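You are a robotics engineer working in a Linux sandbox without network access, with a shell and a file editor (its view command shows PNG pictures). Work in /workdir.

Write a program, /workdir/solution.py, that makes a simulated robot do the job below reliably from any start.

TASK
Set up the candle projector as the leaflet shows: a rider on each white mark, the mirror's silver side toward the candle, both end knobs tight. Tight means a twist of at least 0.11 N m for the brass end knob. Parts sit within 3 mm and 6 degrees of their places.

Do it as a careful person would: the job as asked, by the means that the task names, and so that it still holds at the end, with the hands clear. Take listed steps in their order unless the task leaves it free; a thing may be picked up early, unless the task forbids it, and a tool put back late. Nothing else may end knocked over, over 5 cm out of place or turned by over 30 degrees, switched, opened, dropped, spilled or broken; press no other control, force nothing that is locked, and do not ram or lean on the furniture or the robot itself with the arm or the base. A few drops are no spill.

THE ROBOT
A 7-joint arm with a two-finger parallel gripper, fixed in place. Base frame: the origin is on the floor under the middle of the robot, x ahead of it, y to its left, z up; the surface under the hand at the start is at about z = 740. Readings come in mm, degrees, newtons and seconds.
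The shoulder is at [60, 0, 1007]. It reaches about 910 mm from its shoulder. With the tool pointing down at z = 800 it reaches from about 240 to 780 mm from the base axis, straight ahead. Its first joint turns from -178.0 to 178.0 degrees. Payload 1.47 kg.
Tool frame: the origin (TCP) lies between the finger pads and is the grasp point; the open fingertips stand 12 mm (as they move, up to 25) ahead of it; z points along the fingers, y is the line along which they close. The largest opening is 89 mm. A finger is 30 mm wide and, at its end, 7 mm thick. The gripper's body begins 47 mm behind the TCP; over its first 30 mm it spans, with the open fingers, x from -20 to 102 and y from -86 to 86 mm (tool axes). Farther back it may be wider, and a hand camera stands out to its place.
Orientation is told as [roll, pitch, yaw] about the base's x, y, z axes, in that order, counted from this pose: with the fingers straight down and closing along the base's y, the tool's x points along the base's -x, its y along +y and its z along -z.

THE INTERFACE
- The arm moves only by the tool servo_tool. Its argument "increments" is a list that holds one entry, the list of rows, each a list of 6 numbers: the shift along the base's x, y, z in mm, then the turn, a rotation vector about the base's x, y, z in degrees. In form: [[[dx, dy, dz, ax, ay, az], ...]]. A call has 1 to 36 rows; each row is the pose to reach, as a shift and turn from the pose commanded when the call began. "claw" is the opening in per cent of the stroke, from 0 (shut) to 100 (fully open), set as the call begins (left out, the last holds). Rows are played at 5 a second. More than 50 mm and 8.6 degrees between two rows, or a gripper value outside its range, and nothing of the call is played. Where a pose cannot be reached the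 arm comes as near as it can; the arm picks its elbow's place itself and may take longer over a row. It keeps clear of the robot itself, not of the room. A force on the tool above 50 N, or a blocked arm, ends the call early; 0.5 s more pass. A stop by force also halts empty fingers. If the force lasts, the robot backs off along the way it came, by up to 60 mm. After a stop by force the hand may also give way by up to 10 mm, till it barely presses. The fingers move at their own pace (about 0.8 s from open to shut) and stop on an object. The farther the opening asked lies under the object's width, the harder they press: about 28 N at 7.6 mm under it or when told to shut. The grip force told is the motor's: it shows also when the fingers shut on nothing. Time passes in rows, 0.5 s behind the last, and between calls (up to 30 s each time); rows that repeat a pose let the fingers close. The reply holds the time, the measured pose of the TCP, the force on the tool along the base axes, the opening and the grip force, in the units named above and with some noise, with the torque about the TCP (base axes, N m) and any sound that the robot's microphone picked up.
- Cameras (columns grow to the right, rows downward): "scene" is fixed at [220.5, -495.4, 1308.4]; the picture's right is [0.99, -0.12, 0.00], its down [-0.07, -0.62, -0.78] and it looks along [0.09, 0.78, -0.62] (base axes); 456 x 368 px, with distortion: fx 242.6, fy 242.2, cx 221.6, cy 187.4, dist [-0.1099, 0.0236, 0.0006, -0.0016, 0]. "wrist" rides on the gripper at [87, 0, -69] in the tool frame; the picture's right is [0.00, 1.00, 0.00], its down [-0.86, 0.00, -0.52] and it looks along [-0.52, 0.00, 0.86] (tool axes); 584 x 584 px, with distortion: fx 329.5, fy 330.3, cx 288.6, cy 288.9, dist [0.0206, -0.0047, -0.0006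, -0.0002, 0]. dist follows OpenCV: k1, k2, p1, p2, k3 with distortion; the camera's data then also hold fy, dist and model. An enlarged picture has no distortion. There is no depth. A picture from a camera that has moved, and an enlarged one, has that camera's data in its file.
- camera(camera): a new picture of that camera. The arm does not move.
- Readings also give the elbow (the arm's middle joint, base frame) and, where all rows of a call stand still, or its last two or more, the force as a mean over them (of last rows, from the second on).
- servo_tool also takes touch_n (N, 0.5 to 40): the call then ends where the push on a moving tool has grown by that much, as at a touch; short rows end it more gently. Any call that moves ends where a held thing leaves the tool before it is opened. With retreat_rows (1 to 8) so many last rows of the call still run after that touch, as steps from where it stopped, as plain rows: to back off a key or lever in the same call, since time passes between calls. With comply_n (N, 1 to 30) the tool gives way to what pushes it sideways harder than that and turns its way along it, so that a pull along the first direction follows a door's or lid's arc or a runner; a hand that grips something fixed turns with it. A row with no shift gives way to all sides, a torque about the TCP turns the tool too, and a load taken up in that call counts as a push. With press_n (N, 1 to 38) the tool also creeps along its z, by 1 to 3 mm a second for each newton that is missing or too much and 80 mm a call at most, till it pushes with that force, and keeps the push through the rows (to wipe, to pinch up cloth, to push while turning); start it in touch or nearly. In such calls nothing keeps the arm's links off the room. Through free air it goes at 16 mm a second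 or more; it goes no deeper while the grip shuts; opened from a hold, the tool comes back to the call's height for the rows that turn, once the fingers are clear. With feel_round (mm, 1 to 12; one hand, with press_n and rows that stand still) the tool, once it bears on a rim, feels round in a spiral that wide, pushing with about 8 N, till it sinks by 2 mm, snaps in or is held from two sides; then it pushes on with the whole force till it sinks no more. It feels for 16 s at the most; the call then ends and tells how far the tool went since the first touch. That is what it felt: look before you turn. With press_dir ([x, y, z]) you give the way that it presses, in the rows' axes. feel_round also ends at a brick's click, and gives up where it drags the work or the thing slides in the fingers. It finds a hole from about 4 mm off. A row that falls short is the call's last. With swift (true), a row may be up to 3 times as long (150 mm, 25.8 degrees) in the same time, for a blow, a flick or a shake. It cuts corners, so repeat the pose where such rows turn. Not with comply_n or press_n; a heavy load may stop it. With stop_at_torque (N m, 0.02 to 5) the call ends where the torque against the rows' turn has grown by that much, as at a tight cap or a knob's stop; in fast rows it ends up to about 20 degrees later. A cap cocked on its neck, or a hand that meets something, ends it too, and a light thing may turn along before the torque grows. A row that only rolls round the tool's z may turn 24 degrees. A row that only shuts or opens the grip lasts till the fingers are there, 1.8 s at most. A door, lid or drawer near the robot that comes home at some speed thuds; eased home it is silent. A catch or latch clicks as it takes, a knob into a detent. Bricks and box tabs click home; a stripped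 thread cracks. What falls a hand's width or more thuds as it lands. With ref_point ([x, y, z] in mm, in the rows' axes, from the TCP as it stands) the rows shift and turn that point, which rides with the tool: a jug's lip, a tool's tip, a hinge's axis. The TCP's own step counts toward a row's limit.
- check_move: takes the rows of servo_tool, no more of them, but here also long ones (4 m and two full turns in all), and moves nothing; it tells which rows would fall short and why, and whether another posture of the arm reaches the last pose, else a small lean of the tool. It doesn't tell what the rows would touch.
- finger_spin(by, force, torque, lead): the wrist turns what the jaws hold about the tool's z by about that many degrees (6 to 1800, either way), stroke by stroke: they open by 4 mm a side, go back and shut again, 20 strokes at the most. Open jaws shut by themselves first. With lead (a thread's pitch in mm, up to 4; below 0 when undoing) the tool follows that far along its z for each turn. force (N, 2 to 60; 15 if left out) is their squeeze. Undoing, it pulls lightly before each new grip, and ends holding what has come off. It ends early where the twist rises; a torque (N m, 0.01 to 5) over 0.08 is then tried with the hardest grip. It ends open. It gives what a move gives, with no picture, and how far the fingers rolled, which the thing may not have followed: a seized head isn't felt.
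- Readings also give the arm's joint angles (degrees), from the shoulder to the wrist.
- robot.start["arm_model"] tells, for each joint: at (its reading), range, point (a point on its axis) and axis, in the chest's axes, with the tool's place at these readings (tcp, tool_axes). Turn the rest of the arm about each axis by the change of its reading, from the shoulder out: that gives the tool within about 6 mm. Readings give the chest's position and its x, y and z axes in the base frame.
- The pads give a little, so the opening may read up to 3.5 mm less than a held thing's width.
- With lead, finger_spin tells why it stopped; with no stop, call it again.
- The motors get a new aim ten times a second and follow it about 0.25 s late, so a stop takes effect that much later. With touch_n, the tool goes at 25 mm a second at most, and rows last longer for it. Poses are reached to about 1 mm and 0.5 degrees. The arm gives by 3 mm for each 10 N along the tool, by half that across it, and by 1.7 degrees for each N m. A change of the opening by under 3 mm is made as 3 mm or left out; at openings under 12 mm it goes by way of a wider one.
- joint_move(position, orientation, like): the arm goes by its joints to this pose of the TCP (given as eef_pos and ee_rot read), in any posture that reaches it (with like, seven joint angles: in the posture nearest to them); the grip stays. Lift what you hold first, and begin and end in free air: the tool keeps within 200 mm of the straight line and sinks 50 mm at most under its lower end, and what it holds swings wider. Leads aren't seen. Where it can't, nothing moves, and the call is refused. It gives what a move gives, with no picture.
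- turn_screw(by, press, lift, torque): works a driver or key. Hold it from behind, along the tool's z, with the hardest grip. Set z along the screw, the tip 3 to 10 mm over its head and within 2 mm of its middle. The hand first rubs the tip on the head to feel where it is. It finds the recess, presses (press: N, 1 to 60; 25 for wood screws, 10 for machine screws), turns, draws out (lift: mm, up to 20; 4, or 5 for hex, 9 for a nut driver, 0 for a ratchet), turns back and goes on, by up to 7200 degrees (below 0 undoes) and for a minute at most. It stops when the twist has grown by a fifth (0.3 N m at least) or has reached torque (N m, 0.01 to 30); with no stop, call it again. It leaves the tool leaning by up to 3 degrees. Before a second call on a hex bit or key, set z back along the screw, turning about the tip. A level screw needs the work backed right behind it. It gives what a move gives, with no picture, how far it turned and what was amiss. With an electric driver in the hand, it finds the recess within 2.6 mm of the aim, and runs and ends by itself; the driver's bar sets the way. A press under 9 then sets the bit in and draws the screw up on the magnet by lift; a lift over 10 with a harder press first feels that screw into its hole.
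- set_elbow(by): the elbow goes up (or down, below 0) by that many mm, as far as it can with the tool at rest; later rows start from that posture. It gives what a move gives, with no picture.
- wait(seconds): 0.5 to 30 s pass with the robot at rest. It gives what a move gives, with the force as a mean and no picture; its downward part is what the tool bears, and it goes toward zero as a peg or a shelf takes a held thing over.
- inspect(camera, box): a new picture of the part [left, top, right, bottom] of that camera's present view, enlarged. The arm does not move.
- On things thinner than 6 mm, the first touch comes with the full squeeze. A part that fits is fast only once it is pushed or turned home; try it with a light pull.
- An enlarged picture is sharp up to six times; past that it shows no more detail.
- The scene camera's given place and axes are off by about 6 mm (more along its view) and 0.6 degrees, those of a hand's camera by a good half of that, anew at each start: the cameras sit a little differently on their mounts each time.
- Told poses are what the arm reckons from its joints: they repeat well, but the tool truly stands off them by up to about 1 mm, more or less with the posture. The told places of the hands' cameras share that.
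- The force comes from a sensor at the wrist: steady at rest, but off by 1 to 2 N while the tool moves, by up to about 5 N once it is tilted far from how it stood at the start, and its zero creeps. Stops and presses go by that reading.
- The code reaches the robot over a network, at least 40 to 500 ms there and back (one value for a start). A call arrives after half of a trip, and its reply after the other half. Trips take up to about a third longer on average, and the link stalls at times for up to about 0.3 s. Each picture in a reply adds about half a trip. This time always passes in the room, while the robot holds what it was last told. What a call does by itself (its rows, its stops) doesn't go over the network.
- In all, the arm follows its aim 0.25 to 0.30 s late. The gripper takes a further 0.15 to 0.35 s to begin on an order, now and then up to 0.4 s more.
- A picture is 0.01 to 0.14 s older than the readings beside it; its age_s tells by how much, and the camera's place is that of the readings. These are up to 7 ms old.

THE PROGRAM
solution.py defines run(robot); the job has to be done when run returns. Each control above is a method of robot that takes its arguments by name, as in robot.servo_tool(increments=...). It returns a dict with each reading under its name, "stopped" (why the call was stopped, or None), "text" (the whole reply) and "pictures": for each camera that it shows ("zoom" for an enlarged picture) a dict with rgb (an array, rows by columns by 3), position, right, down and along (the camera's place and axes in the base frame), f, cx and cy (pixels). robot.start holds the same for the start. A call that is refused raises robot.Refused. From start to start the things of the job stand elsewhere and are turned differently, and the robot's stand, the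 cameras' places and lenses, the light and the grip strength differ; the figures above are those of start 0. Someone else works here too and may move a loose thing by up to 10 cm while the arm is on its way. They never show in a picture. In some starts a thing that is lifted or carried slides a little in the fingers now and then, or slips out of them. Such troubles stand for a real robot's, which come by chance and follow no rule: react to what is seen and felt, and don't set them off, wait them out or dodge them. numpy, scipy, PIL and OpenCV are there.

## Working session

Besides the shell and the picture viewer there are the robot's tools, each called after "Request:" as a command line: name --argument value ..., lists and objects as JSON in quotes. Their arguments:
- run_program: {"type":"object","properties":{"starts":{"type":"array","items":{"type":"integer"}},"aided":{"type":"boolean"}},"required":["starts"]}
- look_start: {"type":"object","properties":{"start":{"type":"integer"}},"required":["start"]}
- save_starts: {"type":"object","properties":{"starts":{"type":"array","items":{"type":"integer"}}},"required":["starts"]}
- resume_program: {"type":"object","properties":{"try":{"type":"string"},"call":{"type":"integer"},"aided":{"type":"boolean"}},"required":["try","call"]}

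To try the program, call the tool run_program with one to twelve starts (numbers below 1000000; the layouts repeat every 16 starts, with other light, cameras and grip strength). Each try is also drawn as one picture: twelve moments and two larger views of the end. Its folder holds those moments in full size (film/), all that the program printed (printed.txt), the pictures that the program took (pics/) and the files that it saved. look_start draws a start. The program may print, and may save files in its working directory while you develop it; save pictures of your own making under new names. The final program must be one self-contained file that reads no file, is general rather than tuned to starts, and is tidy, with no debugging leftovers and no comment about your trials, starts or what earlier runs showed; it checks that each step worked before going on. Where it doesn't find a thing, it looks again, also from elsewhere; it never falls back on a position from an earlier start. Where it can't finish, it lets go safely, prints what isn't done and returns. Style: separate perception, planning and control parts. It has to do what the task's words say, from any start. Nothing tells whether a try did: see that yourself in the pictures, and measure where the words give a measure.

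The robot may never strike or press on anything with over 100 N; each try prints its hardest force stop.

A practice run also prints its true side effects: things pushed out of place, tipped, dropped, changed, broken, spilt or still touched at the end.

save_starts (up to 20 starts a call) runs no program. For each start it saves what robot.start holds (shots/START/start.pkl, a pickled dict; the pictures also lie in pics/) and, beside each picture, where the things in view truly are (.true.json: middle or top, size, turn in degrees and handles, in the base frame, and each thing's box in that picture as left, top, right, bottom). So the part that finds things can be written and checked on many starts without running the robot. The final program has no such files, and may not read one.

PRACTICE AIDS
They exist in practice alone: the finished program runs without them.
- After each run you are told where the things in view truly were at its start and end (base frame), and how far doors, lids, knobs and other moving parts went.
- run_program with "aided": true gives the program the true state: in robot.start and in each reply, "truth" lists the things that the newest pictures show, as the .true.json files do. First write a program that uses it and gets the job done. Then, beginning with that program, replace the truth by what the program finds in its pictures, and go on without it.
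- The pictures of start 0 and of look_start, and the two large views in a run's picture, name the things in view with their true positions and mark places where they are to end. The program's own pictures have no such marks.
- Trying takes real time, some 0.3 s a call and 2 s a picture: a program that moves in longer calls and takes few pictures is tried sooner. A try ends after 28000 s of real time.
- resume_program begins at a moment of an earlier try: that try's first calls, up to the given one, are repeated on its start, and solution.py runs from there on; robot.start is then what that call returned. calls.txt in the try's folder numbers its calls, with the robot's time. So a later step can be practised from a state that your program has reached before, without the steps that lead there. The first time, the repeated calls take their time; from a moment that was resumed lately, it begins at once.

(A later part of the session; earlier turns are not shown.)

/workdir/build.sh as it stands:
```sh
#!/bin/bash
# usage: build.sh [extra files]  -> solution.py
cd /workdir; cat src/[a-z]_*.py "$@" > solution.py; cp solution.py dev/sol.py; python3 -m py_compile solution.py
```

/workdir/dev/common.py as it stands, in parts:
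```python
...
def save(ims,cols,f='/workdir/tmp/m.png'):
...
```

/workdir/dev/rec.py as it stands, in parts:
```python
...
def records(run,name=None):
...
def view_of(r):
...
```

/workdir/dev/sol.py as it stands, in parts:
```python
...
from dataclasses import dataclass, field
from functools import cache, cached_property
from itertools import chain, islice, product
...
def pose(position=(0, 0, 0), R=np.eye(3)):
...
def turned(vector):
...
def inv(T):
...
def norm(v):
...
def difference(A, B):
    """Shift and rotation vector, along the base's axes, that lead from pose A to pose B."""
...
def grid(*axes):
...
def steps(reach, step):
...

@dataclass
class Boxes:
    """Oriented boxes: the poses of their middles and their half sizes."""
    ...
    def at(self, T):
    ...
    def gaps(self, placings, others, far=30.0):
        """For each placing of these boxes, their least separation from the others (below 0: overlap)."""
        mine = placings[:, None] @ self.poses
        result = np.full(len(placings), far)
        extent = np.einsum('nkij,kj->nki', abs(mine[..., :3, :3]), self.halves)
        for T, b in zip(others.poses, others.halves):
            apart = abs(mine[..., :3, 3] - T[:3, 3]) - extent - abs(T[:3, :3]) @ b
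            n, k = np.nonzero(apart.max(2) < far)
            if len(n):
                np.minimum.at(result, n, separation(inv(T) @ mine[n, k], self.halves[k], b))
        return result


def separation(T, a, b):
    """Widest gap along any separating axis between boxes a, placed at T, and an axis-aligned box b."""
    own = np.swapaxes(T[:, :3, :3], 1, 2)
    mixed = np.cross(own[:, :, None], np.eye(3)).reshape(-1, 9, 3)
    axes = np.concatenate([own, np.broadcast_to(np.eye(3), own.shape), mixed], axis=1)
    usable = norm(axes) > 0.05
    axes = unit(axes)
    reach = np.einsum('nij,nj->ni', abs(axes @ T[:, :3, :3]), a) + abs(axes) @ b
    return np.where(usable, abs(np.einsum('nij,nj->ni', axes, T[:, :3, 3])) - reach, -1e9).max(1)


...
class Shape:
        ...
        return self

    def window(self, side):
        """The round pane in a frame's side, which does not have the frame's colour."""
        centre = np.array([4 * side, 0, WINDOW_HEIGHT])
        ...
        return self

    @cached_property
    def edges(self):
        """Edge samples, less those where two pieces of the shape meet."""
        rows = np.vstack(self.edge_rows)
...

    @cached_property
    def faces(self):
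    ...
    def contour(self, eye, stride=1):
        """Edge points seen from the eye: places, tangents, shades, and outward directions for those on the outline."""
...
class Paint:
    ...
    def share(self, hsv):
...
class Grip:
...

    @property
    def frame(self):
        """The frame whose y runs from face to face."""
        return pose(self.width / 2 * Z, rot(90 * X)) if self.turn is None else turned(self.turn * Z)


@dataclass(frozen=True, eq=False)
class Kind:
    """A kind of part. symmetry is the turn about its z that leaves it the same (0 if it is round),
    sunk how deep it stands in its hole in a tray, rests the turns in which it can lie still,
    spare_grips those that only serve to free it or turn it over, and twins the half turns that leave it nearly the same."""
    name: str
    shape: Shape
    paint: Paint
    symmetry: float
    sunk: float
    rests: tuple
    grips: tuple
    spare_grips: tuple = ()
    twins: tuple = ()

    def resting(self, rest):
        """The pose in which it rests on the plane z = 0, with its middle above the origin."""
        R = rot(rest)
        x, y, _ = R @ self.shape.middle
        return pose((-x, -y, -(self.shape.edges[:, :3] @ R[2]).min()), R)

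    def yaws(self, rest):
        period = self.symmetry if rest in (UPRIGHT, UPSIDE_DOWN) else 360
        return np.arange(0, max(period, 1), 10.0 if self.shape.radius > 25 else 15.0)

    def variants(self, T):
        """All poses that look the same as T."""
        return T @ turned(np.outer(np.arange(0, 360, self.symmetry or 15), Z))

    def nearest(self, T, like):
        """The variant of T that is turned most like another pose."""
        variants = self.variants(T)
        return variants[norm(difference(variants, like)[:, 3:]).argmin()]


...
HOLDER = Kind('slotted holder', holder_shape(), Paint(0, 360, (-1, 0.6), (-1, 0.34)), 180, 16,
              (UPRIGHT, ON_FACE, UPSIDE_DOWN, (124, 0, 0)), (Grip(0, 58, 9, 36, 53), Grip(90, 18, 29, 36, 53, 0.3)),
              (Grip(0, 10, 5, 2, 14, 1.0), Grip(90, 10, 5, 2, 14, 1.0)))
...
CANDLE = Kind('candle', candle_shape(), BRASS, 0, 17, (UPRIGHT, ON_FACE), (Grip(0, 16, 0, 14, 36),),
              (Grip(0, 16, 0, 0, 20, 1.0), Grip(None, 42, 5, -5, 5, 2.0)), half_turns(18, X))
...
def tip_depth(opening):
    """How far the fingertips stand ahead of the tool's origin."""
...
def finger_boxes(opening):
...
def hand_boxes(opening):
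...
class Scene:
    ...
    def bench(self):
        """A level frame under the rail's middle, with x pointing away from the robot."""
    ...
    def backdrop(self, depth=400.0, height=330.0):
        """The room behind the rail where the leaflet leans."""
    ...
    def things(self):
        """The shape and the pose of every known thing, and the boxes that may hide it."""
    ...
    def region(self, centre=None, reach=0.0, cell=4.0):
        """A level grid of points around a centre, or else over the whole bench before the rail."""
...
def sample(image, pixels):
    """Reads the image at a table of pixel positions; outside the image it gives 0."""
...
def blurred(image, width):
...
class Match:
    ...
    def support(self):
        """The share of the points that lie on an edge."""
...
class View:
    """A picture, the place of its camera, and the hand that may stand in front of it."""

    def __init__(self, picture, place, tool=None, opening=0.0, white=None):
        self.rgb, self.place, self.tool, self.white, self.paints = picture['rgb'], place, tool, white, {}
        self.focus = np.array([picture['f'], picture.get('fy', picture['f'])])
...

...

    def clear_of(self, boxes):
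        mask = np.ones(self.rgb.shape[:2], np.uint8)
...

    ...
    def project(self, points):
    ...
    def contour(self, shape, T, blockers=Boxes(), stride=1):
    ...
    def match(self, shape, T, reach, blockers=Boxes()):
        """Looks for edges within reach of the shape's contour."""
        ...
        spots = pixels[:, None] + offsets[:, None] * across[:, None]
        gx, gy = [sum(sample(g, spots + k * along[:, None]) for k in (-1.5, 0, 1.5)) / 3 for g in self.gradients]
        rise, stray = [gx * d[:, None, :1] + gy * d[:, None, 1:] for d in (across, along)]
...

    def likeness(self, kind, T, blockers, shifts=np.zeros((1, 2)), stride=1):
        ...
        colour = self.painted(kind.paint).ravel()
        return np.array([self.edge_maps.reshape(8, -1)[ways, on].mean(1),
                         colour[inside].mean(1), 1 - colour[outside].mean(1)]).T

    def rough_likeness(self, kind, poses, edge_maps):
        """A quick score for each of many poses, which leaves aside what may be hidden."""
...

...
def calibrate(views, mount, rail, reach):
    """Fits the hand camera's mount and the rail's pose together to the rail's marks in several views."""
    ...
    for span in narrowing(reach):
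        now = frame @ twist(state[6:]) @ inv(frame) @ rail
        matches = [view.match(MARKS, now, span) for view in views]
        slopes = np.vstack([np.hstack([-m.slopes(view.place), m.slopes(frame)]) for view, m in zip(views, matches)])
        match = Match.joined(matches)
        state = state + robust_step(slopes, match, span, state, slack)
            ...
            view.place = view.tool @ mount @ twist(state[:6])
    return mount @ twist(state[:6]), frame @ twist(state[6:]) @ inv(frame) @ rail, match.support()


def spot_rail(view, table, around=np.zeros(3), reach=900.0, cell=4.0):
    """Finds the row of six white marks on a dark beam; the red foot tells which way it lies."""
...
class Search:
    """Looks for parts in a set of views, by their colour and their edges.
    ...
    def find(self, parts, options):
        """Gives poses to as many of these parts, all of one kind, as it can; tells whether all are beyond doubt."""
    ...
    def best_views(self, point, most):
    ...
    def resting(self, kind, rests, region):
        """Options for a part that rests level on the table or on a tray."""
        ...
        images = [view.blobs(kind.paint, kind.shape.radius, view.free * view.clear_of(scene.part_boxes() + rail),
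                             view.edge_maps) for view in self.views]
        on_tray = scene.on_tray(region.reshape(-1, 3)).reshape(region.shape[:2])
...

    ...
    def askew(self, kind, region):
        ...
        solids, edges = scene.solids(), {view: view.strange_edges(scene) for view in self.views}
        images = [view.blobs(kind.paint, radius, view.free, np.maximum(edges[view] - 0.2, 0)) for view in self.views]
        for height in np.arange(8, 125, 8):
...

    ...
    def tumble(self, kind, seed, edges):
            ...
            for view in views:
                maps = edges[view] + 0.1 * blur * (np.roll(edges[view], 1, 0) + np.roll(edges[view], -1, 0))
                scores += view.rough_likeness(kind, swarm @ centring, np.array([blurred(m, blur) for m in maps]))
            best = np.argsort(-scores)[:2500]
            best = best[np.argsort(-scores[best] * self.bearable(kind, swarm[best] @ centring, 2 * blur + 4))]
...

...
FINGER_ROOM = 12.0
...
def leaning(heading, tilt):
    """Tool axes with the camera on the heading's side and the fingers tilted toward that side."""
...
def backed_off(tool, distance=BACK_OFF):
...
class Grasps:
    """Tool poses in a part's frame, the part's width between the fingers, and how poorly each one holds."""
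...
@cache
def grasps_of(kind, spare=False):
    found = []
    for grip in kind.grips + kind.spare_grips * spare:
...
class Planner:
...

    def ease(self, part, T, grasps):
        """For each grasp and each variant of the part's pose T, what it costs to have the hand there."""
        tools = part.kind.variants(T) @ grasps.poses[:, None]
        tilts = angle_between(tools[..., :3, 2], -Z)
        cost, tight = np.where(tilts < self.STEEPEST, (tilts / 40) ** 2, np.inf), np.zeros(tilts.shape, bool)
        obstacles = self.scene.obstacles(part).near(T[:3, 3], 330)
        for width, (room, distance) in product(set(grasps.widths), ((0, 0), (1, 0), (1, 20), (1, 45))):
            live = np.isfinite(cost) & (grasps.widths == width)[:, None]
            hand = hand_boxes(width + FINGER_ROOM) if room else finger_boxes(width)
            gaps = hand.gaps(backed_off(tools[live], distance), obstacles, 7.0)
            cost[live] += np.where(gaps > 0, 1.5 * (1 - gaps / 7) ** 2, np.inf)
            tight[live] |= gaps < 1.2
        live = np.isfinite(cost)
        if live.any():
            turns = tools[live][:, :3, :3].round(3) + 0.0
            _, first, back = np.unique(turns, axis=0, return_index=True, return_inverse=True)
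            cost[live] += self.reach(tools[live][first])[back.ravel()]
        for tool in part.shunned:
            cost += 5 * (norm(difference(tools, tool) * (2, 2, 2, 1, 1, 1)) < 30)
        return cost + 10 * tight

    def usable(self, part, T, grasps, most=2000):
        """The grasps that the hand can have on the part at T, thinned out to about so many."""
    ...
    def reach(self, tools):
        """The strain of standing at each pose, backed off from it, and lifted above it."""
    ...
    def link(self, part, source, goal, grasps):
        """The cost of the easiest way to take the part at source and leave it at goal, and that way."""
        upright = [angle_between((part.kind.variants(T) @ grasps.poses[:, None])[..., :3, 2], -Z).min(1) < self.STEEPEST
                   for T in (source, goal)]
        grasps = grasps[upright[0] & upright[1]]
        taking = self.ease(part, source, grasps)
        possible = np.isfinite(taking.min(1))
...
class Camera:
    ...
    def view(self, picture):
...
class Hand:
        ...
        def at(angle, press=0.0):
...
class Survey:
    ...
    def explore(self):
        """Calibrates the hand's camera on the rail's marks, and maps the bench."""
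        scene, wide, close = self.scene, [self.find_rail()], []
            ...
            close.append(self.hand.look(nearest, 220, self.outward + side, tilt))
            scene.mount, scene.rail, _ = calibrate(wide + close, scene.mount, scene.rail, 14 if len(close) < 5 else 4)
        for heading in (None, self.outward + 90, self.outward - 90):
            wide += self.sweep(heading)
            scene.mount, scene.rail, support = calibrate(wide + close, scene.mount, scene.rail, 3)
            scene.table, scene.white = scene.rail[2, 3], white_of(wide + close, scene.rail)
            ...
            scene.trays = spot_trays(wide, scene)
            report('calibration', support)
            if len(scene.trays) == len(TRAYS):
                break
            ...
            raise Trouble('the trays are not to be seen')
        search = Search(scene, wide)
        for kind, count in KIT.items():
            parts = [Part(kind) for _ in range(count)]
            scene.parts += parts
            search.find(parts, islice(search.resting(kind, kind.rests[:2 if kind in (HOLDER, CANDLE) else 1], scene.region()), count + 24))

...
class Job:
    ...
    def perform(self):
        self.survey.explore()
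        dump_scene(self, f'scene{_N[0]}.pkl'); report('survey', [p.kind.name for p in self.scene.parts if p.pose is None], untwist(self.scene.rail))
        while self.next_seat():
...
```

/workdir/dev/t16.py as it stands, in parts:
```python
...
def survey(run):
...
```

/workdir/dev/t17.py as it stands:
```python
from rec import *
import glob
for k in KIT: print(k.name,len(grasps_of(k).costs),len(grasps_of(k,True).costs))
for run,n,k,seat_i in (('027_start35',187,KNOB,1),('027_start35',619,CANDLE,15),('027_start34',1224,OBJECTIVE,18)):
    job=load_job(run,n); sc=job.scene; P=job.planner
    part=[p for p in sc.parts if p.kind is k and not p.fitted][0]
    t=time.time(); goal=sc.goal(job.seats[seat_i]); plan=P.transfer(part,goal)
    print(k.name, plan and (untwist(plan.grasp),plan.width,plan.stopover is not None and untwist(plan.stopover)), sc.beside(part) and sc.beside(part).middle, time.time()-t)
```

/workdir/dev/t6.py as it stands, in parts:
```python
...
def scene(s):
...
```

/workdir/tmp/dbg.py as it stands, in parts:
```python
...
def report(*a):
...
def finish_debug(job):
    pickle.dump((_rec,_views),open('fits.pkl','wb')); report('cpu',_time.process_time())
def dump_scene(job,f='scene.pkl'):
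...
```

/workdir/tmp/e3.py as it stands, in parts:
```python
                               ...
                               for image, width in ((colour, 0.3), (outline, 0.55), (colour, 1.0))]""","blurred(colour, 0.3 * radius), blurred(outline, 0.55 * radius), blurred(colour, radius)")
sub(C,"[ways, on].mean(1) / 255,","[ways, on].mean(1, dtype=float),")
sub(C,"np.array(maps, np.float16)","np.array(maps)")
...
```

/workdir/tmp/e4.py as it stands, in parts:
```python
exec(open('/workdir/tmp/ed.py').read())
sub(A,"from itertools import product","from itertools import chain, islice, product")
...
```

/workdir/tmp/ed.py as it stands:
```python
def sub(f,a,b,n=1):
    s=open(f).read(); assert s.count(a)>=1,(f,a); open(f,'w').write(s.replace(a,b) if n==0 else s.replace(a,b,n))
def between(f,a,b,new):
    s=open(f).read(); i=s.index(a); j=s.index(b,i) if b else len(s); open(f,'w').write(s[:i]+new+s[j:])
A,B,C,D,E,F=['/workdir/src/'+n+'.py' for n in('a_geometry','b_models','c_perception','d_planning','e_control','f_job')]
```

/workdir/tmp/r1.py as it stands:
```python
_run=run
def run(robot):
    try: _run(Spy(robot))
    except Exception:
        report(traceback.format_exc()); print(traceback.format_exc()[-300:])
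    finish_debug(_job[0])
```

```bash
cd /workdir; cat > tmp/e1.py <<'E'
exec(open('/workdir/tmp/ed.py').read())
sub(A,'''@dataclass
class Boxes:''','''def in_batches(function, rows, size=1000):
    """The function's results for many rows, worked out a batch at a time to spare memory."""
    return np.concatenate([function(rows[first:first + size]) for first in range(0, max(len(rows), 1), size)])


@dataclass
class Boxes:''')
between(A,'''        mine = placings[:, None] @ self.poses''','def separation','''        def least(batch):
            mine, result = batch[:, None] @ self.poses, np.full(len(batch), far)
            extent = np.einsum('nkij,kj->nki', abs(mine[..., :3, :3]), self.halves)
            for T, b in zip(others.poses, others.halves):
                apart = abs(mine[..., :3, 3] - T[:3, 3]) - extent - abs(T[:3, :3]) @ b
                n, k = np.nonzero(apart.max(2) < far)
                if len(n):
                    np.minimum.at(result, n, separation(inv(T) @ mine[n, k], self.halves[k], b))
            return result

        return in_batches(least, placings, 600)


''')
between(C,'''    @cached_property
    def smooth(self):''','''    def clear_of(''','''    @property
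    def smooth(self):
        return blurred(self.rgb, 0.9)

    @cached_property
    def gradients(self):
        """Along the columns and the rows, in FINE parts of a grey level per pixel."""
        return [np.int16(cv2.Scharr(self.smooth, cv2.CV_32F, *way) * (self.FINE / 32)) for way in ((1, 0), (0, 1))]

    @cached_property
    def grain(self):
        """The size of a gradient that is mere noise."""
        return max(float(np.percentile(np.hypot(*[norm(g[::4, ::4] / self.FINE) for g in self.gradients]), 35)), 0.35)

    @cached_property
    def edge_maps(self):
        """For each of eight directions, how near each pixel is to a sharp edge that runs that way, from 0 to 255."""
        maps = []
        for angle in np.radians(np.arange(8) * 22.5):
            c, s, (gx, gy) = np.float32(np.cos(angle) / self.FINE), np.float32(np.sin(angle) / self.FINE), self.gradients
            rise = norm(c * gy - s * gx)
            clean = np.minimum(rise - 1.5 * norm(c * gx + s * gy) - self.grain, 2 * (rise - blurred(rise, 2.5)))
            near = blurred(cv2.dilate(np.clip(clean / (2 * self.grain + 2), 0, 1), np.ones((3, 3))), 1.0)
            maps.append(np.uint8(np.rint(255 * near)))
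        return np.array(maps)

    def painted(self, paint):
        """How far each pixel has the paint's colour."""
        if paint is not self.paint:
            self.paint = paint
            self.shares = paint.share(cv2.cvtColor(self.smooth / np.float32(self.white), cv2.COLOR_RGB2HSV))
        return self.shares

    def blobs(self, paint, radius, unknown, edges):
        """Bright where a thing of this colour and about this many pixels in radius has edges in the unknown area."""
        colour = self.painted(paint) * unknown
        outline = cv2.dilate(colour, np.ones((5, 5))) * unknown * edges / 255
        return blurred(colour, 0.3 * radius) * blurred(outline, 0.55 * radius) * (1 - 0.8 * blurred(colour, radius))

    def strange_edges(self, scene):
        """The edge maps, dimmed on the leaflet and along the edges of all known things."""
        strange = self.free * self.clear_of(scene.backdrop(60, 120))
        for shape, T, blockers in scene.things():
            points, tangents, _, _ = self.contour(shape, T, blockers)
            ends = self.project(points[:, None] + tangents[:, None] * np.array([[-0.6], [0.6]]) * shape.spacing)
            cv2.polylines(strange, np.rint(ends).astype(np.int32), False, 0, 5)
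        return np.where(strange, self.edge_maps, self.edge_maps // 5)

''')
sub(C,'''may stand in front of it."""
''','''may stand in front of it."""
    FINE = 128
''')
sub(C,"self.rgb, self.place, self.tool, self.white, self.paints = picture['rgb'], place, tool, white, {}","self.rgb, self.place, self.tool, self.white = picture['rgb'], place, tool, white\n        self.paint = self.shares = None")
sub(C,"[sum(sample(g, spots + k * along[:, None]) for k in (-1.5, 0, 1.5)) / 3 for g in self.gradients]","[np.mean([sample(g, spots + k * along[:, None]) for k in (-1.5, 0, 1.5)], axis=0) / self.FINE\n                  for g in self.gradients]")
sub(C,"[ways, on].mean(1),","[ways, on].mean(1) / 255,")
sub(C,"                             view.edge_maps) for view","                             view.edge_maps.max(0)) for view")
sub(C,"np.maximum(edges[view] - 0.2, 0))","np.maximum(edges[view].max(0), 51) - 51)")
between(C,'''                maps = edges[view] + 0.1''','''            best = np.argsort(-scores)[:2500]''','''                sharp = edges[view]
                maps = np.array([blurred(sharp[k] + 0.1 * blur * np.add(sharp[k - 1], sharp[k - 7], dtype=np.float32), blur)
                                 for k in range(8)])
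                scores += in_batches(partial(view.rough_likeness, kind, maps), swarm @ centring)
''')
sub(C,"def rough_likeness(self, kind, poses, edge_maps)","def rough_likeness(self, kind, edge_maps, poses)")
sub(A,"cache, cached_property","cache, cached_property, partial")
between(D,'@cache\ndef grasps_of','@dataclass\nclass Transfer','''def unsteadiness(grip, tools):
    """How poorly the pads would hold in each tool pose, given in the grip's frame; infinite if they barely touch."""
    face, tip = grid(steps(grip.half_breadth, 2), (0,), np.arange(grip.bottom + 0.5, grip.top)), tip_depth(grip.width)
    on_pad = (face - tools[:, None, :3, 3]) @ tools[:, :3, :3]
    touched = (abs(on_pad[..., 0]) < 13) & (on_pad[..., 2] < tip - 1) & (on_pad[..., 2] > tip - 32)
    weights = touched / np.maximum(touched.sum(1, keepdims=True), 1)
    centre = weights @ face
    spread = np.sqrt(np.sum(weights * norm(face - centre[:, None]) ** 2, axis=1))
    covered = np.max(touched * (tip - on_pad[..., 2]), axis=1)
    costs = ((3 / np.clip(spread, 0.1, 8)) ** 2 + (norm(centre[:, :2]) / 10) ** 2 + (5 / np.clip(covered, 0.1, 20)) ** 2
             + (np.sum(weights * on_pad[..., 0], axis=1) / 12) ** 2)
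    return np.where((spread > 1.6) & (covered > 5), costs, np.inf)


@cache
def grasps_of(kind, spare=False):
    found = []
    for grip in kind.grips + kind.spare_grips * spare:
        headings = (0, 180) if kind.symmetry > 180 or grip.turn is None else (0,)
        heading, tilt, side, deep = grid(headings, np.arange(-180, 180, 10), steps(12, 4), np.arange(-8, 23, 2)).T
        poses = (pose((grip.bottom + grip.top) / 2 * Z, leaning(heading, tilt))
                 @ pose(np.outer(side, X) + np.outer(deep - tip_depth(grip.width), Z)))
        costs = grip.cost + (side / 25) ** 2 + in_batches(partial(unsteadiness, grip), poses, 100)
        poses, keep = grip.frame @ poses, np.isfinite(costs)
        keep[keep] = hand_boxes(grip.width + 3).gaps(poses[keep], kind.shape.bulk) > 1
        for turn in np.arange(0, kind.symmetry, 15) if kind.symmetry and not grip.half_breadth else (0,):
            found.append((turned(Z * turn) @ poses[keep], np.full(keep.sum(), grip.width), costs[keep]))
    return Grasps(*map(np.concatenate, zip(*found)))


def tilts_of(grasps, poses):
    """How far the fingers lean from straight down, for each grasp on a part in each of the poses."""
    return np.degrees(np.arccos(np.clip(-grasps.poses[:, :3, 2] @ poses[:, 2, :3].T, -1, 1)))


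''')
between(D,'    def ease(self','    def usable(self','''    def ease(self, part, T, grasps):
        """For each grasp and each variant of the part's pose T, what it costs to have the hand there."""
        variants, obstacles = part.kind.variants(T), self.scene.obstacles(part).near(T[:3, 3], 330)
        tilts = tilts_of(grasps, variants)
        cost, tight = np.where(tilts < self.STEEPEST, (tilts / 40) ** 2, np.inf), np.zeros(tilts.shape, bool)
        for width, (room, distance) in product(set(grasps.widths), ((0, 0), (1, 0), (1, 20), (1, 45))):
            k, v = np.nonzero(np.isfinite(cost) & (grasps.widths == width)[:, None])
            hand = hand_boxes(width + FINGER_ROOM) if room else finger_boxes(width)
            gaps = hand.gaps(variants[v] @ backed_off(grasps.poses, distance)[k], obstacles, 7.0)
            cost[k, v] += np.where(gaps > 0, 1.5 * (1 - gaps / 7) ** 2, np.inf)
            tight[k, v] |= gaps < 1.2
        k, v = np.nonzero(np.isfinite(cost))
        if len(k):
            tools = variants[v] @ grasps.poses[k]
            _, first, back = np.unique(np.int16(np.rint(500 * tools[:, :3, 1:3])), axis=0, return_index=True, return_inverse=True)
            cost[k, v] += self.reach(tools[first])[back.ravel()]
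            for tool in part.shunned:
                cost[k, v] += 5 * (norm(difference(tools, tool) * (2, 2, 2, 1, 1, 1)) < 30)
        return cost + 10 * tight

''')
between(D,'''        upright = [angle_between''','''        taking = self.ease(part, source, grasps)''','''        leans = [tilts_of(grasps, part.kind.variants(T)).min(1) for T in (source, goal)]
        grasps = grasps[np.maximum(*leans) < self.STEEPEST]
''')
E
python3 tmp/e1.py; ./build.sh tmp/dbg.py; cd dev; export OMP_NUM_THREADS=1 OPENBLAS_NUM_THREADS=1; (python3 mem.py | grep -E "trays|slotted|white|askew|del|transfer" & python3 t16.py 027_start{28,33} 024_start{14,27} > ../tmp/o1.txt 2>&1; wait; cat ../tmp/o1.txt)
```

```text
trays peak 183 now 183 traced [73, 89]
slotted holder peak 240 now 240 traced [102, 135]
white screen peak 242 now 243 traced [102, 135]
askew peak 291 now 227 traced [102, 180]
del peak 291 now 227 traced [2, 102]
grasps slotted holder peak 291 now 227 traced [5, 16]
grasps white screen peak 291 now 227 traced [26, 38]
transfer peak 291 now 227 traced [27, 53]
start28 g0.9 slo 0.79 mir 0.85 gre 0.81 red 0.84 arr 0.86 can 0.80 end 0.87 can 0.69 rid 0.79/0.28 whi 0.91 27s
start33 g1.6 slo 0.82 mir 0.84 gre 0.81 red 0.84 arr 0.84 can 0.79 end 0.84 can 0.74 rid 0.75/0.28 whi 0.90/0.53 27s
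start14 g1.6 slo 0.65/0.17 mir 0.83 gre 0.78 red 0.78/0.24 arr 0.75/0.47 can 0.66 end 0.79 can 0.67 rid 0.74 whi 0.84 42s
start27 g0.9 slo 0.63/0.29 mir 0.87 gre 0.87 red 0.80 arr 0.87 can 0.82 end 0.88 can 0.75 rid 0.78/0.25 whi 0.91/0.30 45s
```

```bash
cd /workdir; for s in 37 38 39 41 44; do echo "--- $s"; grep -E "TROUBLE|seek|survey|INJECT|tight|stopover" runs/029_start$s/log.txt | cut -c1-170; grep insert runs/029_start$s/log.txt | awk '{n++} END {print n" insert pushes"}'; done; cat > tmp/e1.py <<'E'
exec(open('/workdir/tmp/ed.py').read())
sub(F,'''"""Calibrates the hand's camera on the rail's marks, and maps the bench."""''','''"""Calibrates the hand's camera on the rail's marks and finds the trays; gives views of the whole bench."""''')
sub(F,"scene.mount, scene.rail, support = calibrate(wide + close, scene.mount, scene.rail, 3)","scene.mount, scene.rail = calibrate(wide + close, scene.mount, scene.rail, 3)")
sub(F,"scene.mount, scene.rail, _ = calibrate","scene.mount, scene.rail = calibrate")
sub(F,"            report('calibration', support)\n","")
sub(C,"inv(frame) @ rail, match.support()\n\n\ndef spot_rail","inv(frame) @ rail\n\n\ndef spot_rail")
sub(F,'''        search = Search(scene, wide)
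''','''        return wide

    def take_stock(self, views):
        scene, search = self.scene, Search(self.scene, views)
''')
sub(F,'''            search.find(parts, islice(search.resting(kind, kind.rests[:2 if kind in (HOLDER, CANDLE) else 1], scene.region()), count + 24))''','''            rests = kind.rests[:2 if kind in (HOLDER, CANDLE) else 1]
            search.find(parts, islice(search.resting(kind, rests, scene.region()), count + 24))''')
sub(F,"        self.survey.explore()\n","        self.survey.take_stock(self.survey.explore())\n")
E
python3 tmp/e1.py; sed -i "s/report('cpu',_time.process_time())/report('cpu',_time.process_time(),'mem',__import__('resource').getrusage(0).ru_maxrss\/\/1024)/" tmp/dbg.py; ./build.sh tmp/dbg.py; cd dev;  export OMP_NUM_THREADS=1 OPENBLAS_NUM_THREADS=1; (python3 t17.py | tail -3 &  RUN=027 python3 free.py 34:1049 33:714 36:912 35:270; wait)
```

```text
--- 37
[68 75s] survey [] [607.81 121.43 740.35   0.02  -0.02 -91.79]
[147 341s] tight 2150.02 [-0.14  0.15  0.14  0.18]
[237 620s] tight 2167.2 [-0.19  0.19]
[460 1045s] TROUBLE the fingers met something near the slotted holder
[519 1155s] TROUBLE the fingers met something near the slotted holder
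[529 1171s] TROUBLE the fingers met something near the slotted holder
[554 1232s] TROUBLE the fingers met something near the slotted holder
21 insert pushes
--- 38
[67 72s] survey [] [361.16 570.12 739.68   0.04  -0.02 -44.97]
[149 333s] tight 2174.09 [-0.16  0.19]
[237 604s] tight 2154.66 [-0.12  0.14  0.17  0.19]
[419 928s] TROUBLE the candle holder slipped out of the fingers
[439 960s] seek candle holder 5 True [124. 569. 775.] [-0.96 -0.    0.27]
21 insert pushes
--- 39
[68 77s] survey [] [597.9  152.36 740.01   0.02   0.02 -90.26]
[147 337s] tight 2155.3 [-0.12  0.14  0.15  0.18]
[232 610s] tight 2146.97 [-0.1   0.18]
21 insert pushes
--- 41
[67 95s] survey [] [609.07 248.25 740.18   0.09   0.06 -89.96]
[151 382s] tight 2154.48 [-0.15  0.14  0.15  0.18]
[236 675s] tight 2147.82 [-0.09  0.19]
20 insert pushes
--- 44
[67 80s] survey [] [658.47 198.62 740.31   0.04   0.04 -90.23]
[147 344s] tight 2179.8 [-0.17  0.21]
[233 626s] tight 2156.43 [-0.12  0.14  0.17  0.18]
20 insert pushes
34:1049 red objective r0.37 [440. 374. 789.][0. 1. 0.] a0.82 [441. 375. 787.][0.  0.4 0.9] 11s
33:714 mirror r0.21 a0.90 [498.  16. 798.][0.2 0.  1. ] 13s
36:912 white screen r0.00 r0.00 r0.00 r0.00 a0.92 [ 458. -163.  800.][0.3 0.7 0.6] 21s
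35:270 rider r0.46 [241. 627. 756.][ 0. -0.  1.] r0.26 r0.00 r0.00 a0.67 [241. 628. 771.][-0.   0.7 -0.7] 13s
end knob None [190.8  573.14 779.58] 16.031313180923462
candle (array([  8.91, -23.15,  21.  , -83.72, -39.04,  39.04]), np.int64(42), array([102.08, 623.17, 771.85,  72.13,  67.41, -72.13])) None 22.69268536567688
red objective (array([ -0.  ,  -9.64,  -2.49, -31.3 , -31.3 , -85.99]), np.int64(8), array([452.03, 320.38, 789.48,  86.86,  27.74,  27.74])) None 23.560767889022827
```

```bash
cd /workdir; awk -F'[][ ]' '$2>=452 && $2<=470' runs/029_start37/log.txt | cut -c1-150;  awk -F'[][ ]' '$2>=510 && $2<=560' runs/029_start37/log.txt | grep -v settle | cut -c1-150 | head -20; for n in 457 458 459 460 517 518 519 527 528 529 552 553 554; do grep -E "^$n " runs/029_start37/arm.txt | cut -c1-330; done
```

```text
[453 1029s]    fit slotted holder 0.97 [ 0.38  0.16  0.29 -0.08  0.11  0.34] 
[453 1029s] placed the slotted holder on mark 3 0.97 [-0.17  0.38  0.29] [-0.11 -0.08  0.34]
[453 1029s] == the slotted holder on mark 4
[453 1029s] plan slotted holder [ 578.22 -222.33  766.49] tilt 0.07 w 58 
[457 1037s]    fit slotted holder 0.95 [-0.2   0.36  0.33 -0.12  0.2  -0.  ] 
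[460 1045s] TROUBLE the fingers met something near the slotted holder
[460 1045s] == the slotted holder on mark 4
[460 1045s] plan slotted holder [306.93 -92.09 766.6 ] tilt 10.06 w 58 
[465 1052s]    fit slotted holder 0.93 [-0.29 -0.1   0.06  0.07  0.21  0.19] 
[512 1138s]    fit slotted holder 0.96 [-0.21  0.36  0.44  0.03 -0.06  0.2 ] 
[512 1138s] placed the slotted holder on mark 5 0.96 [-0.35 -0.22  0.44] [0.06 0.03 0.2 ]
[512 1138s] == the slotted holder on mark 6
[512 1138s] plan slotted holder [ 578.02 -221.97  766.82] tilt 0.17 w 58 
[516 1147s]    fit slotted holder 0.92 [-0.03 -0.39  0.   -0.04 -0.02 -0.1 ] 
[519 1155s] TROUBLE the fingers met something near the slotted holder
[519 1155s] == the slotted holder on mark 6
[519 1155s] plan slotted holder [ 577.99 -222.37  766.82] tilt 9.81 w 58 
[524 1163s]    fit slotted holder 0.95 [ 0.    0.15  0.01 -0.03 -0.01  0.06] 
[529 1171s] TROUBLE the fingers met something near the slotted holder
[529 1171s] == the slotted holder on mark 6
[538 1195s]    fit rail 0.97 [ 0.31 -0.47 -0.09  0.   -0.01  0.04] 
[542 1209s]    fit rail 0.83 [-0.21 -0.07 -0.02 -0.    0.   -0.06] 
[547 1216s]    fit rail 0.72 [ 0.3  -0.03 -0.02 -0.    0.   -0.01] 
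[547 1216s]    fit rider 0.94 [ 0.62 -0.05 -0.33 -0.33  0.24  0.08] 
[547 1216s] placed the rider on mark 6 0.94 [ 0.1   0.7  -1.19] [-0.01 -0.14  0.21]
[547 1216s] plan slotted holder [ 577.99 -222.21  766.83] tilt 9.8 w 58 
[551 1226s]    fit slotted holder 0.94 [ 0.1  -0.25 -0.07  0.13 -0.11  0.03] 
[554 1232s] TROUBLE the fingers met something near the slotted holder
[554 1232s] == the slotted holder on mark 6
458 servo (4, [-0.0, 0.5, -25.6, -0.1, 0.2, -0.0]) {'touch_n': 4.0} [578.2, -221.4, 816.6] [0.1, -0.1, 51.7] F [-0.2, -0.2, 1.2] T [0.0, -0.05, 0.01] w 70.5 q [-21, 28, -2, 105, 2, 47, 104] 
459 servo (11, [-0.1, -0.1, -30.0, -0.0, 0.0, 0.0]) {'touch_n': 3.0} [578.7, -221.8, 788.3] [-0.2, -0.1, 51.6] F [-0.2, -0.1, 1.2] T [0.01, -0.02, 0.0] w 70.5 q [-21, 31, -2, 106, 2, 43, 104] ["stopped in row 11: the force on the tool changed by as much as was asked; the commanded pose now lies on the row's line, as far along as
460 servo (6, [-0.5, -0.0, 52.7, -0.1, 0.3, -0.1])  [578.0, -221.9, 841.3] [0.3, 0.6, 51.6] F [0.5, -0.3, 0.7] T [0.02, 0.03, 0.0] w 70.5 q [-20, 26, -3, 103, 1, 51, 104] 
517 servo (4, [-0.1, -0.4, -25.6, -0.0, -0.0, -0.1]) {'touch_n': 4.0} [578.0, -222.9, 816.3] [-0.1, -0.3, -128.5] F [-0.2, -0.3, 0.6] T [0.01, -0.04, 0.0] w 69.9 q [-23, 28, 0, 105, 0, 47, -74] 
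518 servo (11, [-0.1, -0.1, -30.0, 0.0, -0.0, 0.0]) {'touch_n': 3.0} [578.2, -222.2, 788.1] [0.0, -0.3, -128.5] F [-0.6, 0.2, 1.1] T [-0.04, -0.05, -0.01] w 69.9 q [-23, 31, 0, 105, 0, 44, -74] ["stopped in row 11: the force on the tool changed by as much as was asked; the commanded pose now lies on the row's line, as far along 
519 servo (6, [-0.1, 0.0, 52.9, 0.1, -0.1, -0.1])  [578.0, -222.5, 840.9] [0.0, -0.3, -128.5] F [-0.1, -0.2, 0.5] T [0.02, -0.04, 0.01] w 69.9 q [-23, 26, 0, 104, 0, 50, -74] 
527 servo (1, [0.0, 1.1, 0.2, 0.0, 0.5, 0.1]) {'touch_n': 4.0} [572.7, -228.1, 829.0] [0.1, -9.7, 51.3] F [0.0, -0.1, 0.4] T [-0.01, -0.01, 0.0] w 69.9 q [-27, 26, 0, 107, 14, 46, 92] 
528 servo (11, [3.2, 4.0, -29.6, 0.0, 0.0, 0.0]) {'touch_n': 3.0} [574.0, -227.0, 820.5] [0.1, -9.7, 51.4] F [0.1, 0.0, 0.6] T [-0.02, 0.01, 0.01] w 69.9 q [-26, 27, 0, 107, 14, 45, 92] ["stopped in row 5: the force on the tool changed by as much as was asked; the commanded pose now lies on the row's line, as far along as the to
529 servo (4, [-3.5, -4.5, 33.5, -0.0, -0.2, 0.1])  [569.8, -231.7, 854.1] [0.1, -9.7, 51.8] F [-0.1, -0.1, 0.4] T [0.0, -0.01, 0.0] w 69.9 q [-27, 23, -1, 106, 13, 49, 92] 
552 servo (4, [2.6, 2.9, -24.7, 0.1, -0.1, 0.0]) {'touch_n': 4.0} [573.0, -229.5, 831.4] [0.2, 10.0, -128.4] F [-0.1, -1.1, 0.1] T [0.12, -0.04, 0.0] w 69.9 q [-29, 25, 2, 108, 12, 46, -87] 
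553 servo (10, [3.2, 4.0, -29.5, -0.0, -0.0, -0.0]) {'touch_n': 3.0} [574.7, -227.5, 820.5] [0.3, 10.1, -128.4] F [-0.1, -0.1, 1.3] T [0.02, -0.01, 0.01] w 69.9 q [-29, 26, 2, 108, 13, 44, -87] ["stopped in row 6: the force on the tool changed by as much as was asked; the commanded pose now lies on the row's line, as far along a
554 servo (4, [-4.4, -4.7, 35.3, 0.0, 0.3, -0.0])  [570.4, -232.7, 855.9] [-0.2, 9.8, -128.5] F [-0.2, -0.1, 0.5] T [-0.01, -0.04, 0.0] w 69.9 q [-29, 23, 2, 106, 12, 50, -87] 
```

```bash
cd /workdir; awk -F'[][ ]' '$2>=554 && $2<=580' runs/029_start37/log.txt | grep -v settle | cut -c1-150 | head -5; ls runs/029_start37/w00*.png | tr '\n' ' '; cd dev; cat > c3.py <<'E'
from t16 import *
sc,ref,V=survey('029_start37'); pt=np.array([578,-222,767.]); S=Search(sc,V)
ims=[cv2.resize(v.rgb[...,::-1],(480,480)) for v in S.best_views(pt,3)]
R=[r for r in records('029_start37') if r['n']==457]; ims.append(cv2.resize(view_of(R[0]).rgb[...,::-1],(480,480)))
save(ims,4)
E
python3 c3.py
```

```text
[554 1232s] TROUBLE the fingers met something near the slotted holder
[554 1232s] == the slotted holder on mark 6
[554 1232s] plan slotted holder [ 578.09 -222.46  766.76] tilt 20.04 w 58 
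[559 1241s]    fit slotted holder 1.00 [ 0.07  0.65  0.12  0.12 -0.09 -0.05] 
[565 1253s]    fit slotted holder 0.84 [-0.02  0.02 -0.15 -0.02 -1.29 -0.02] x50
runs/029_start37/w0004.png runs/029_start37/w0008.png runs/029_start37/w0012.png runs/029_start37/w0016.png runs/029_start37/w0020.png runs/029_start37/w0024.png runs/029_start37/w0028.png runs/029_start37/w0032.png runs/029_start37/w0036.png runs/029_start37/w0040.png runs/029_start37/w0044.png runs/029_start37/w0048.png runs/029_start37/w0052.png runs/029_start37/w0056.png runs/029_start37/w0060.png runs/029_start37/w0064.png runs/029_start37/w0068.png 
```

View /workdir/tmp/m.png

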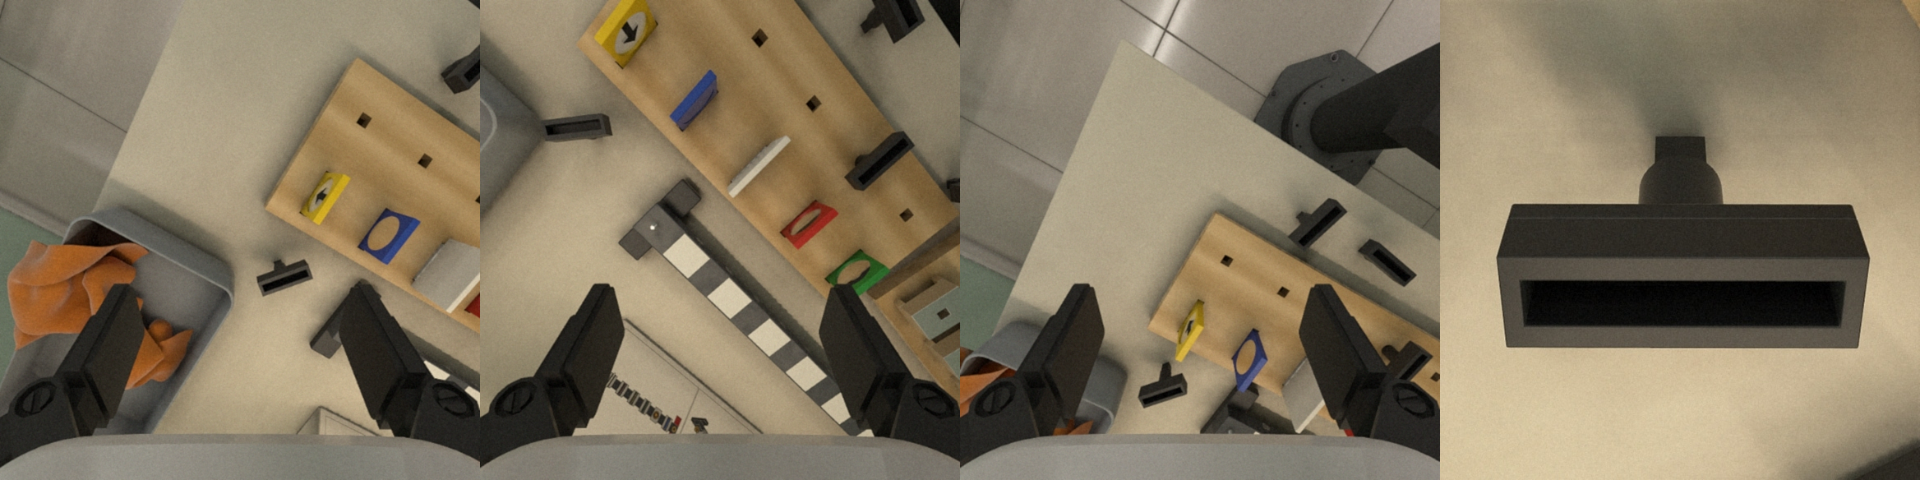

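```bash
cd /workdir; cat > tmp/e1.py <<'E'
exec(open('/workdir/tmp/ed.py').read())
sub(D,'''                cost[k, v] += 5 * (norm(difference(tools, tool) * (2, 2, 2, 1, 1, 1)) < 30)
''','''                closing, pointing = abs(np.sum(tools[:, :3, 1:3] * tool[:3, 1:3], axis=1)).T
                cost[k, v] += 3 * (norm(tools[:, :3, 3] - tool[:3, 3]) < 60) * (closing > 0.9) * (1 + (pointing > 0.96))
''')
E
python3 tmp/e1.py; ./build.sh tmp/dbg.py tmp/r1.py; rm -rf tmp/src_030; cp -r src tmp/src_030; rm -rf runs/00* runs/01*/pics runs/02[0-4]*/pics; (while true; do free -m | awk 'NR==2{print $3}'; sleep 5; done > tmp/mem.txt &)
```

```text
(no output)
```

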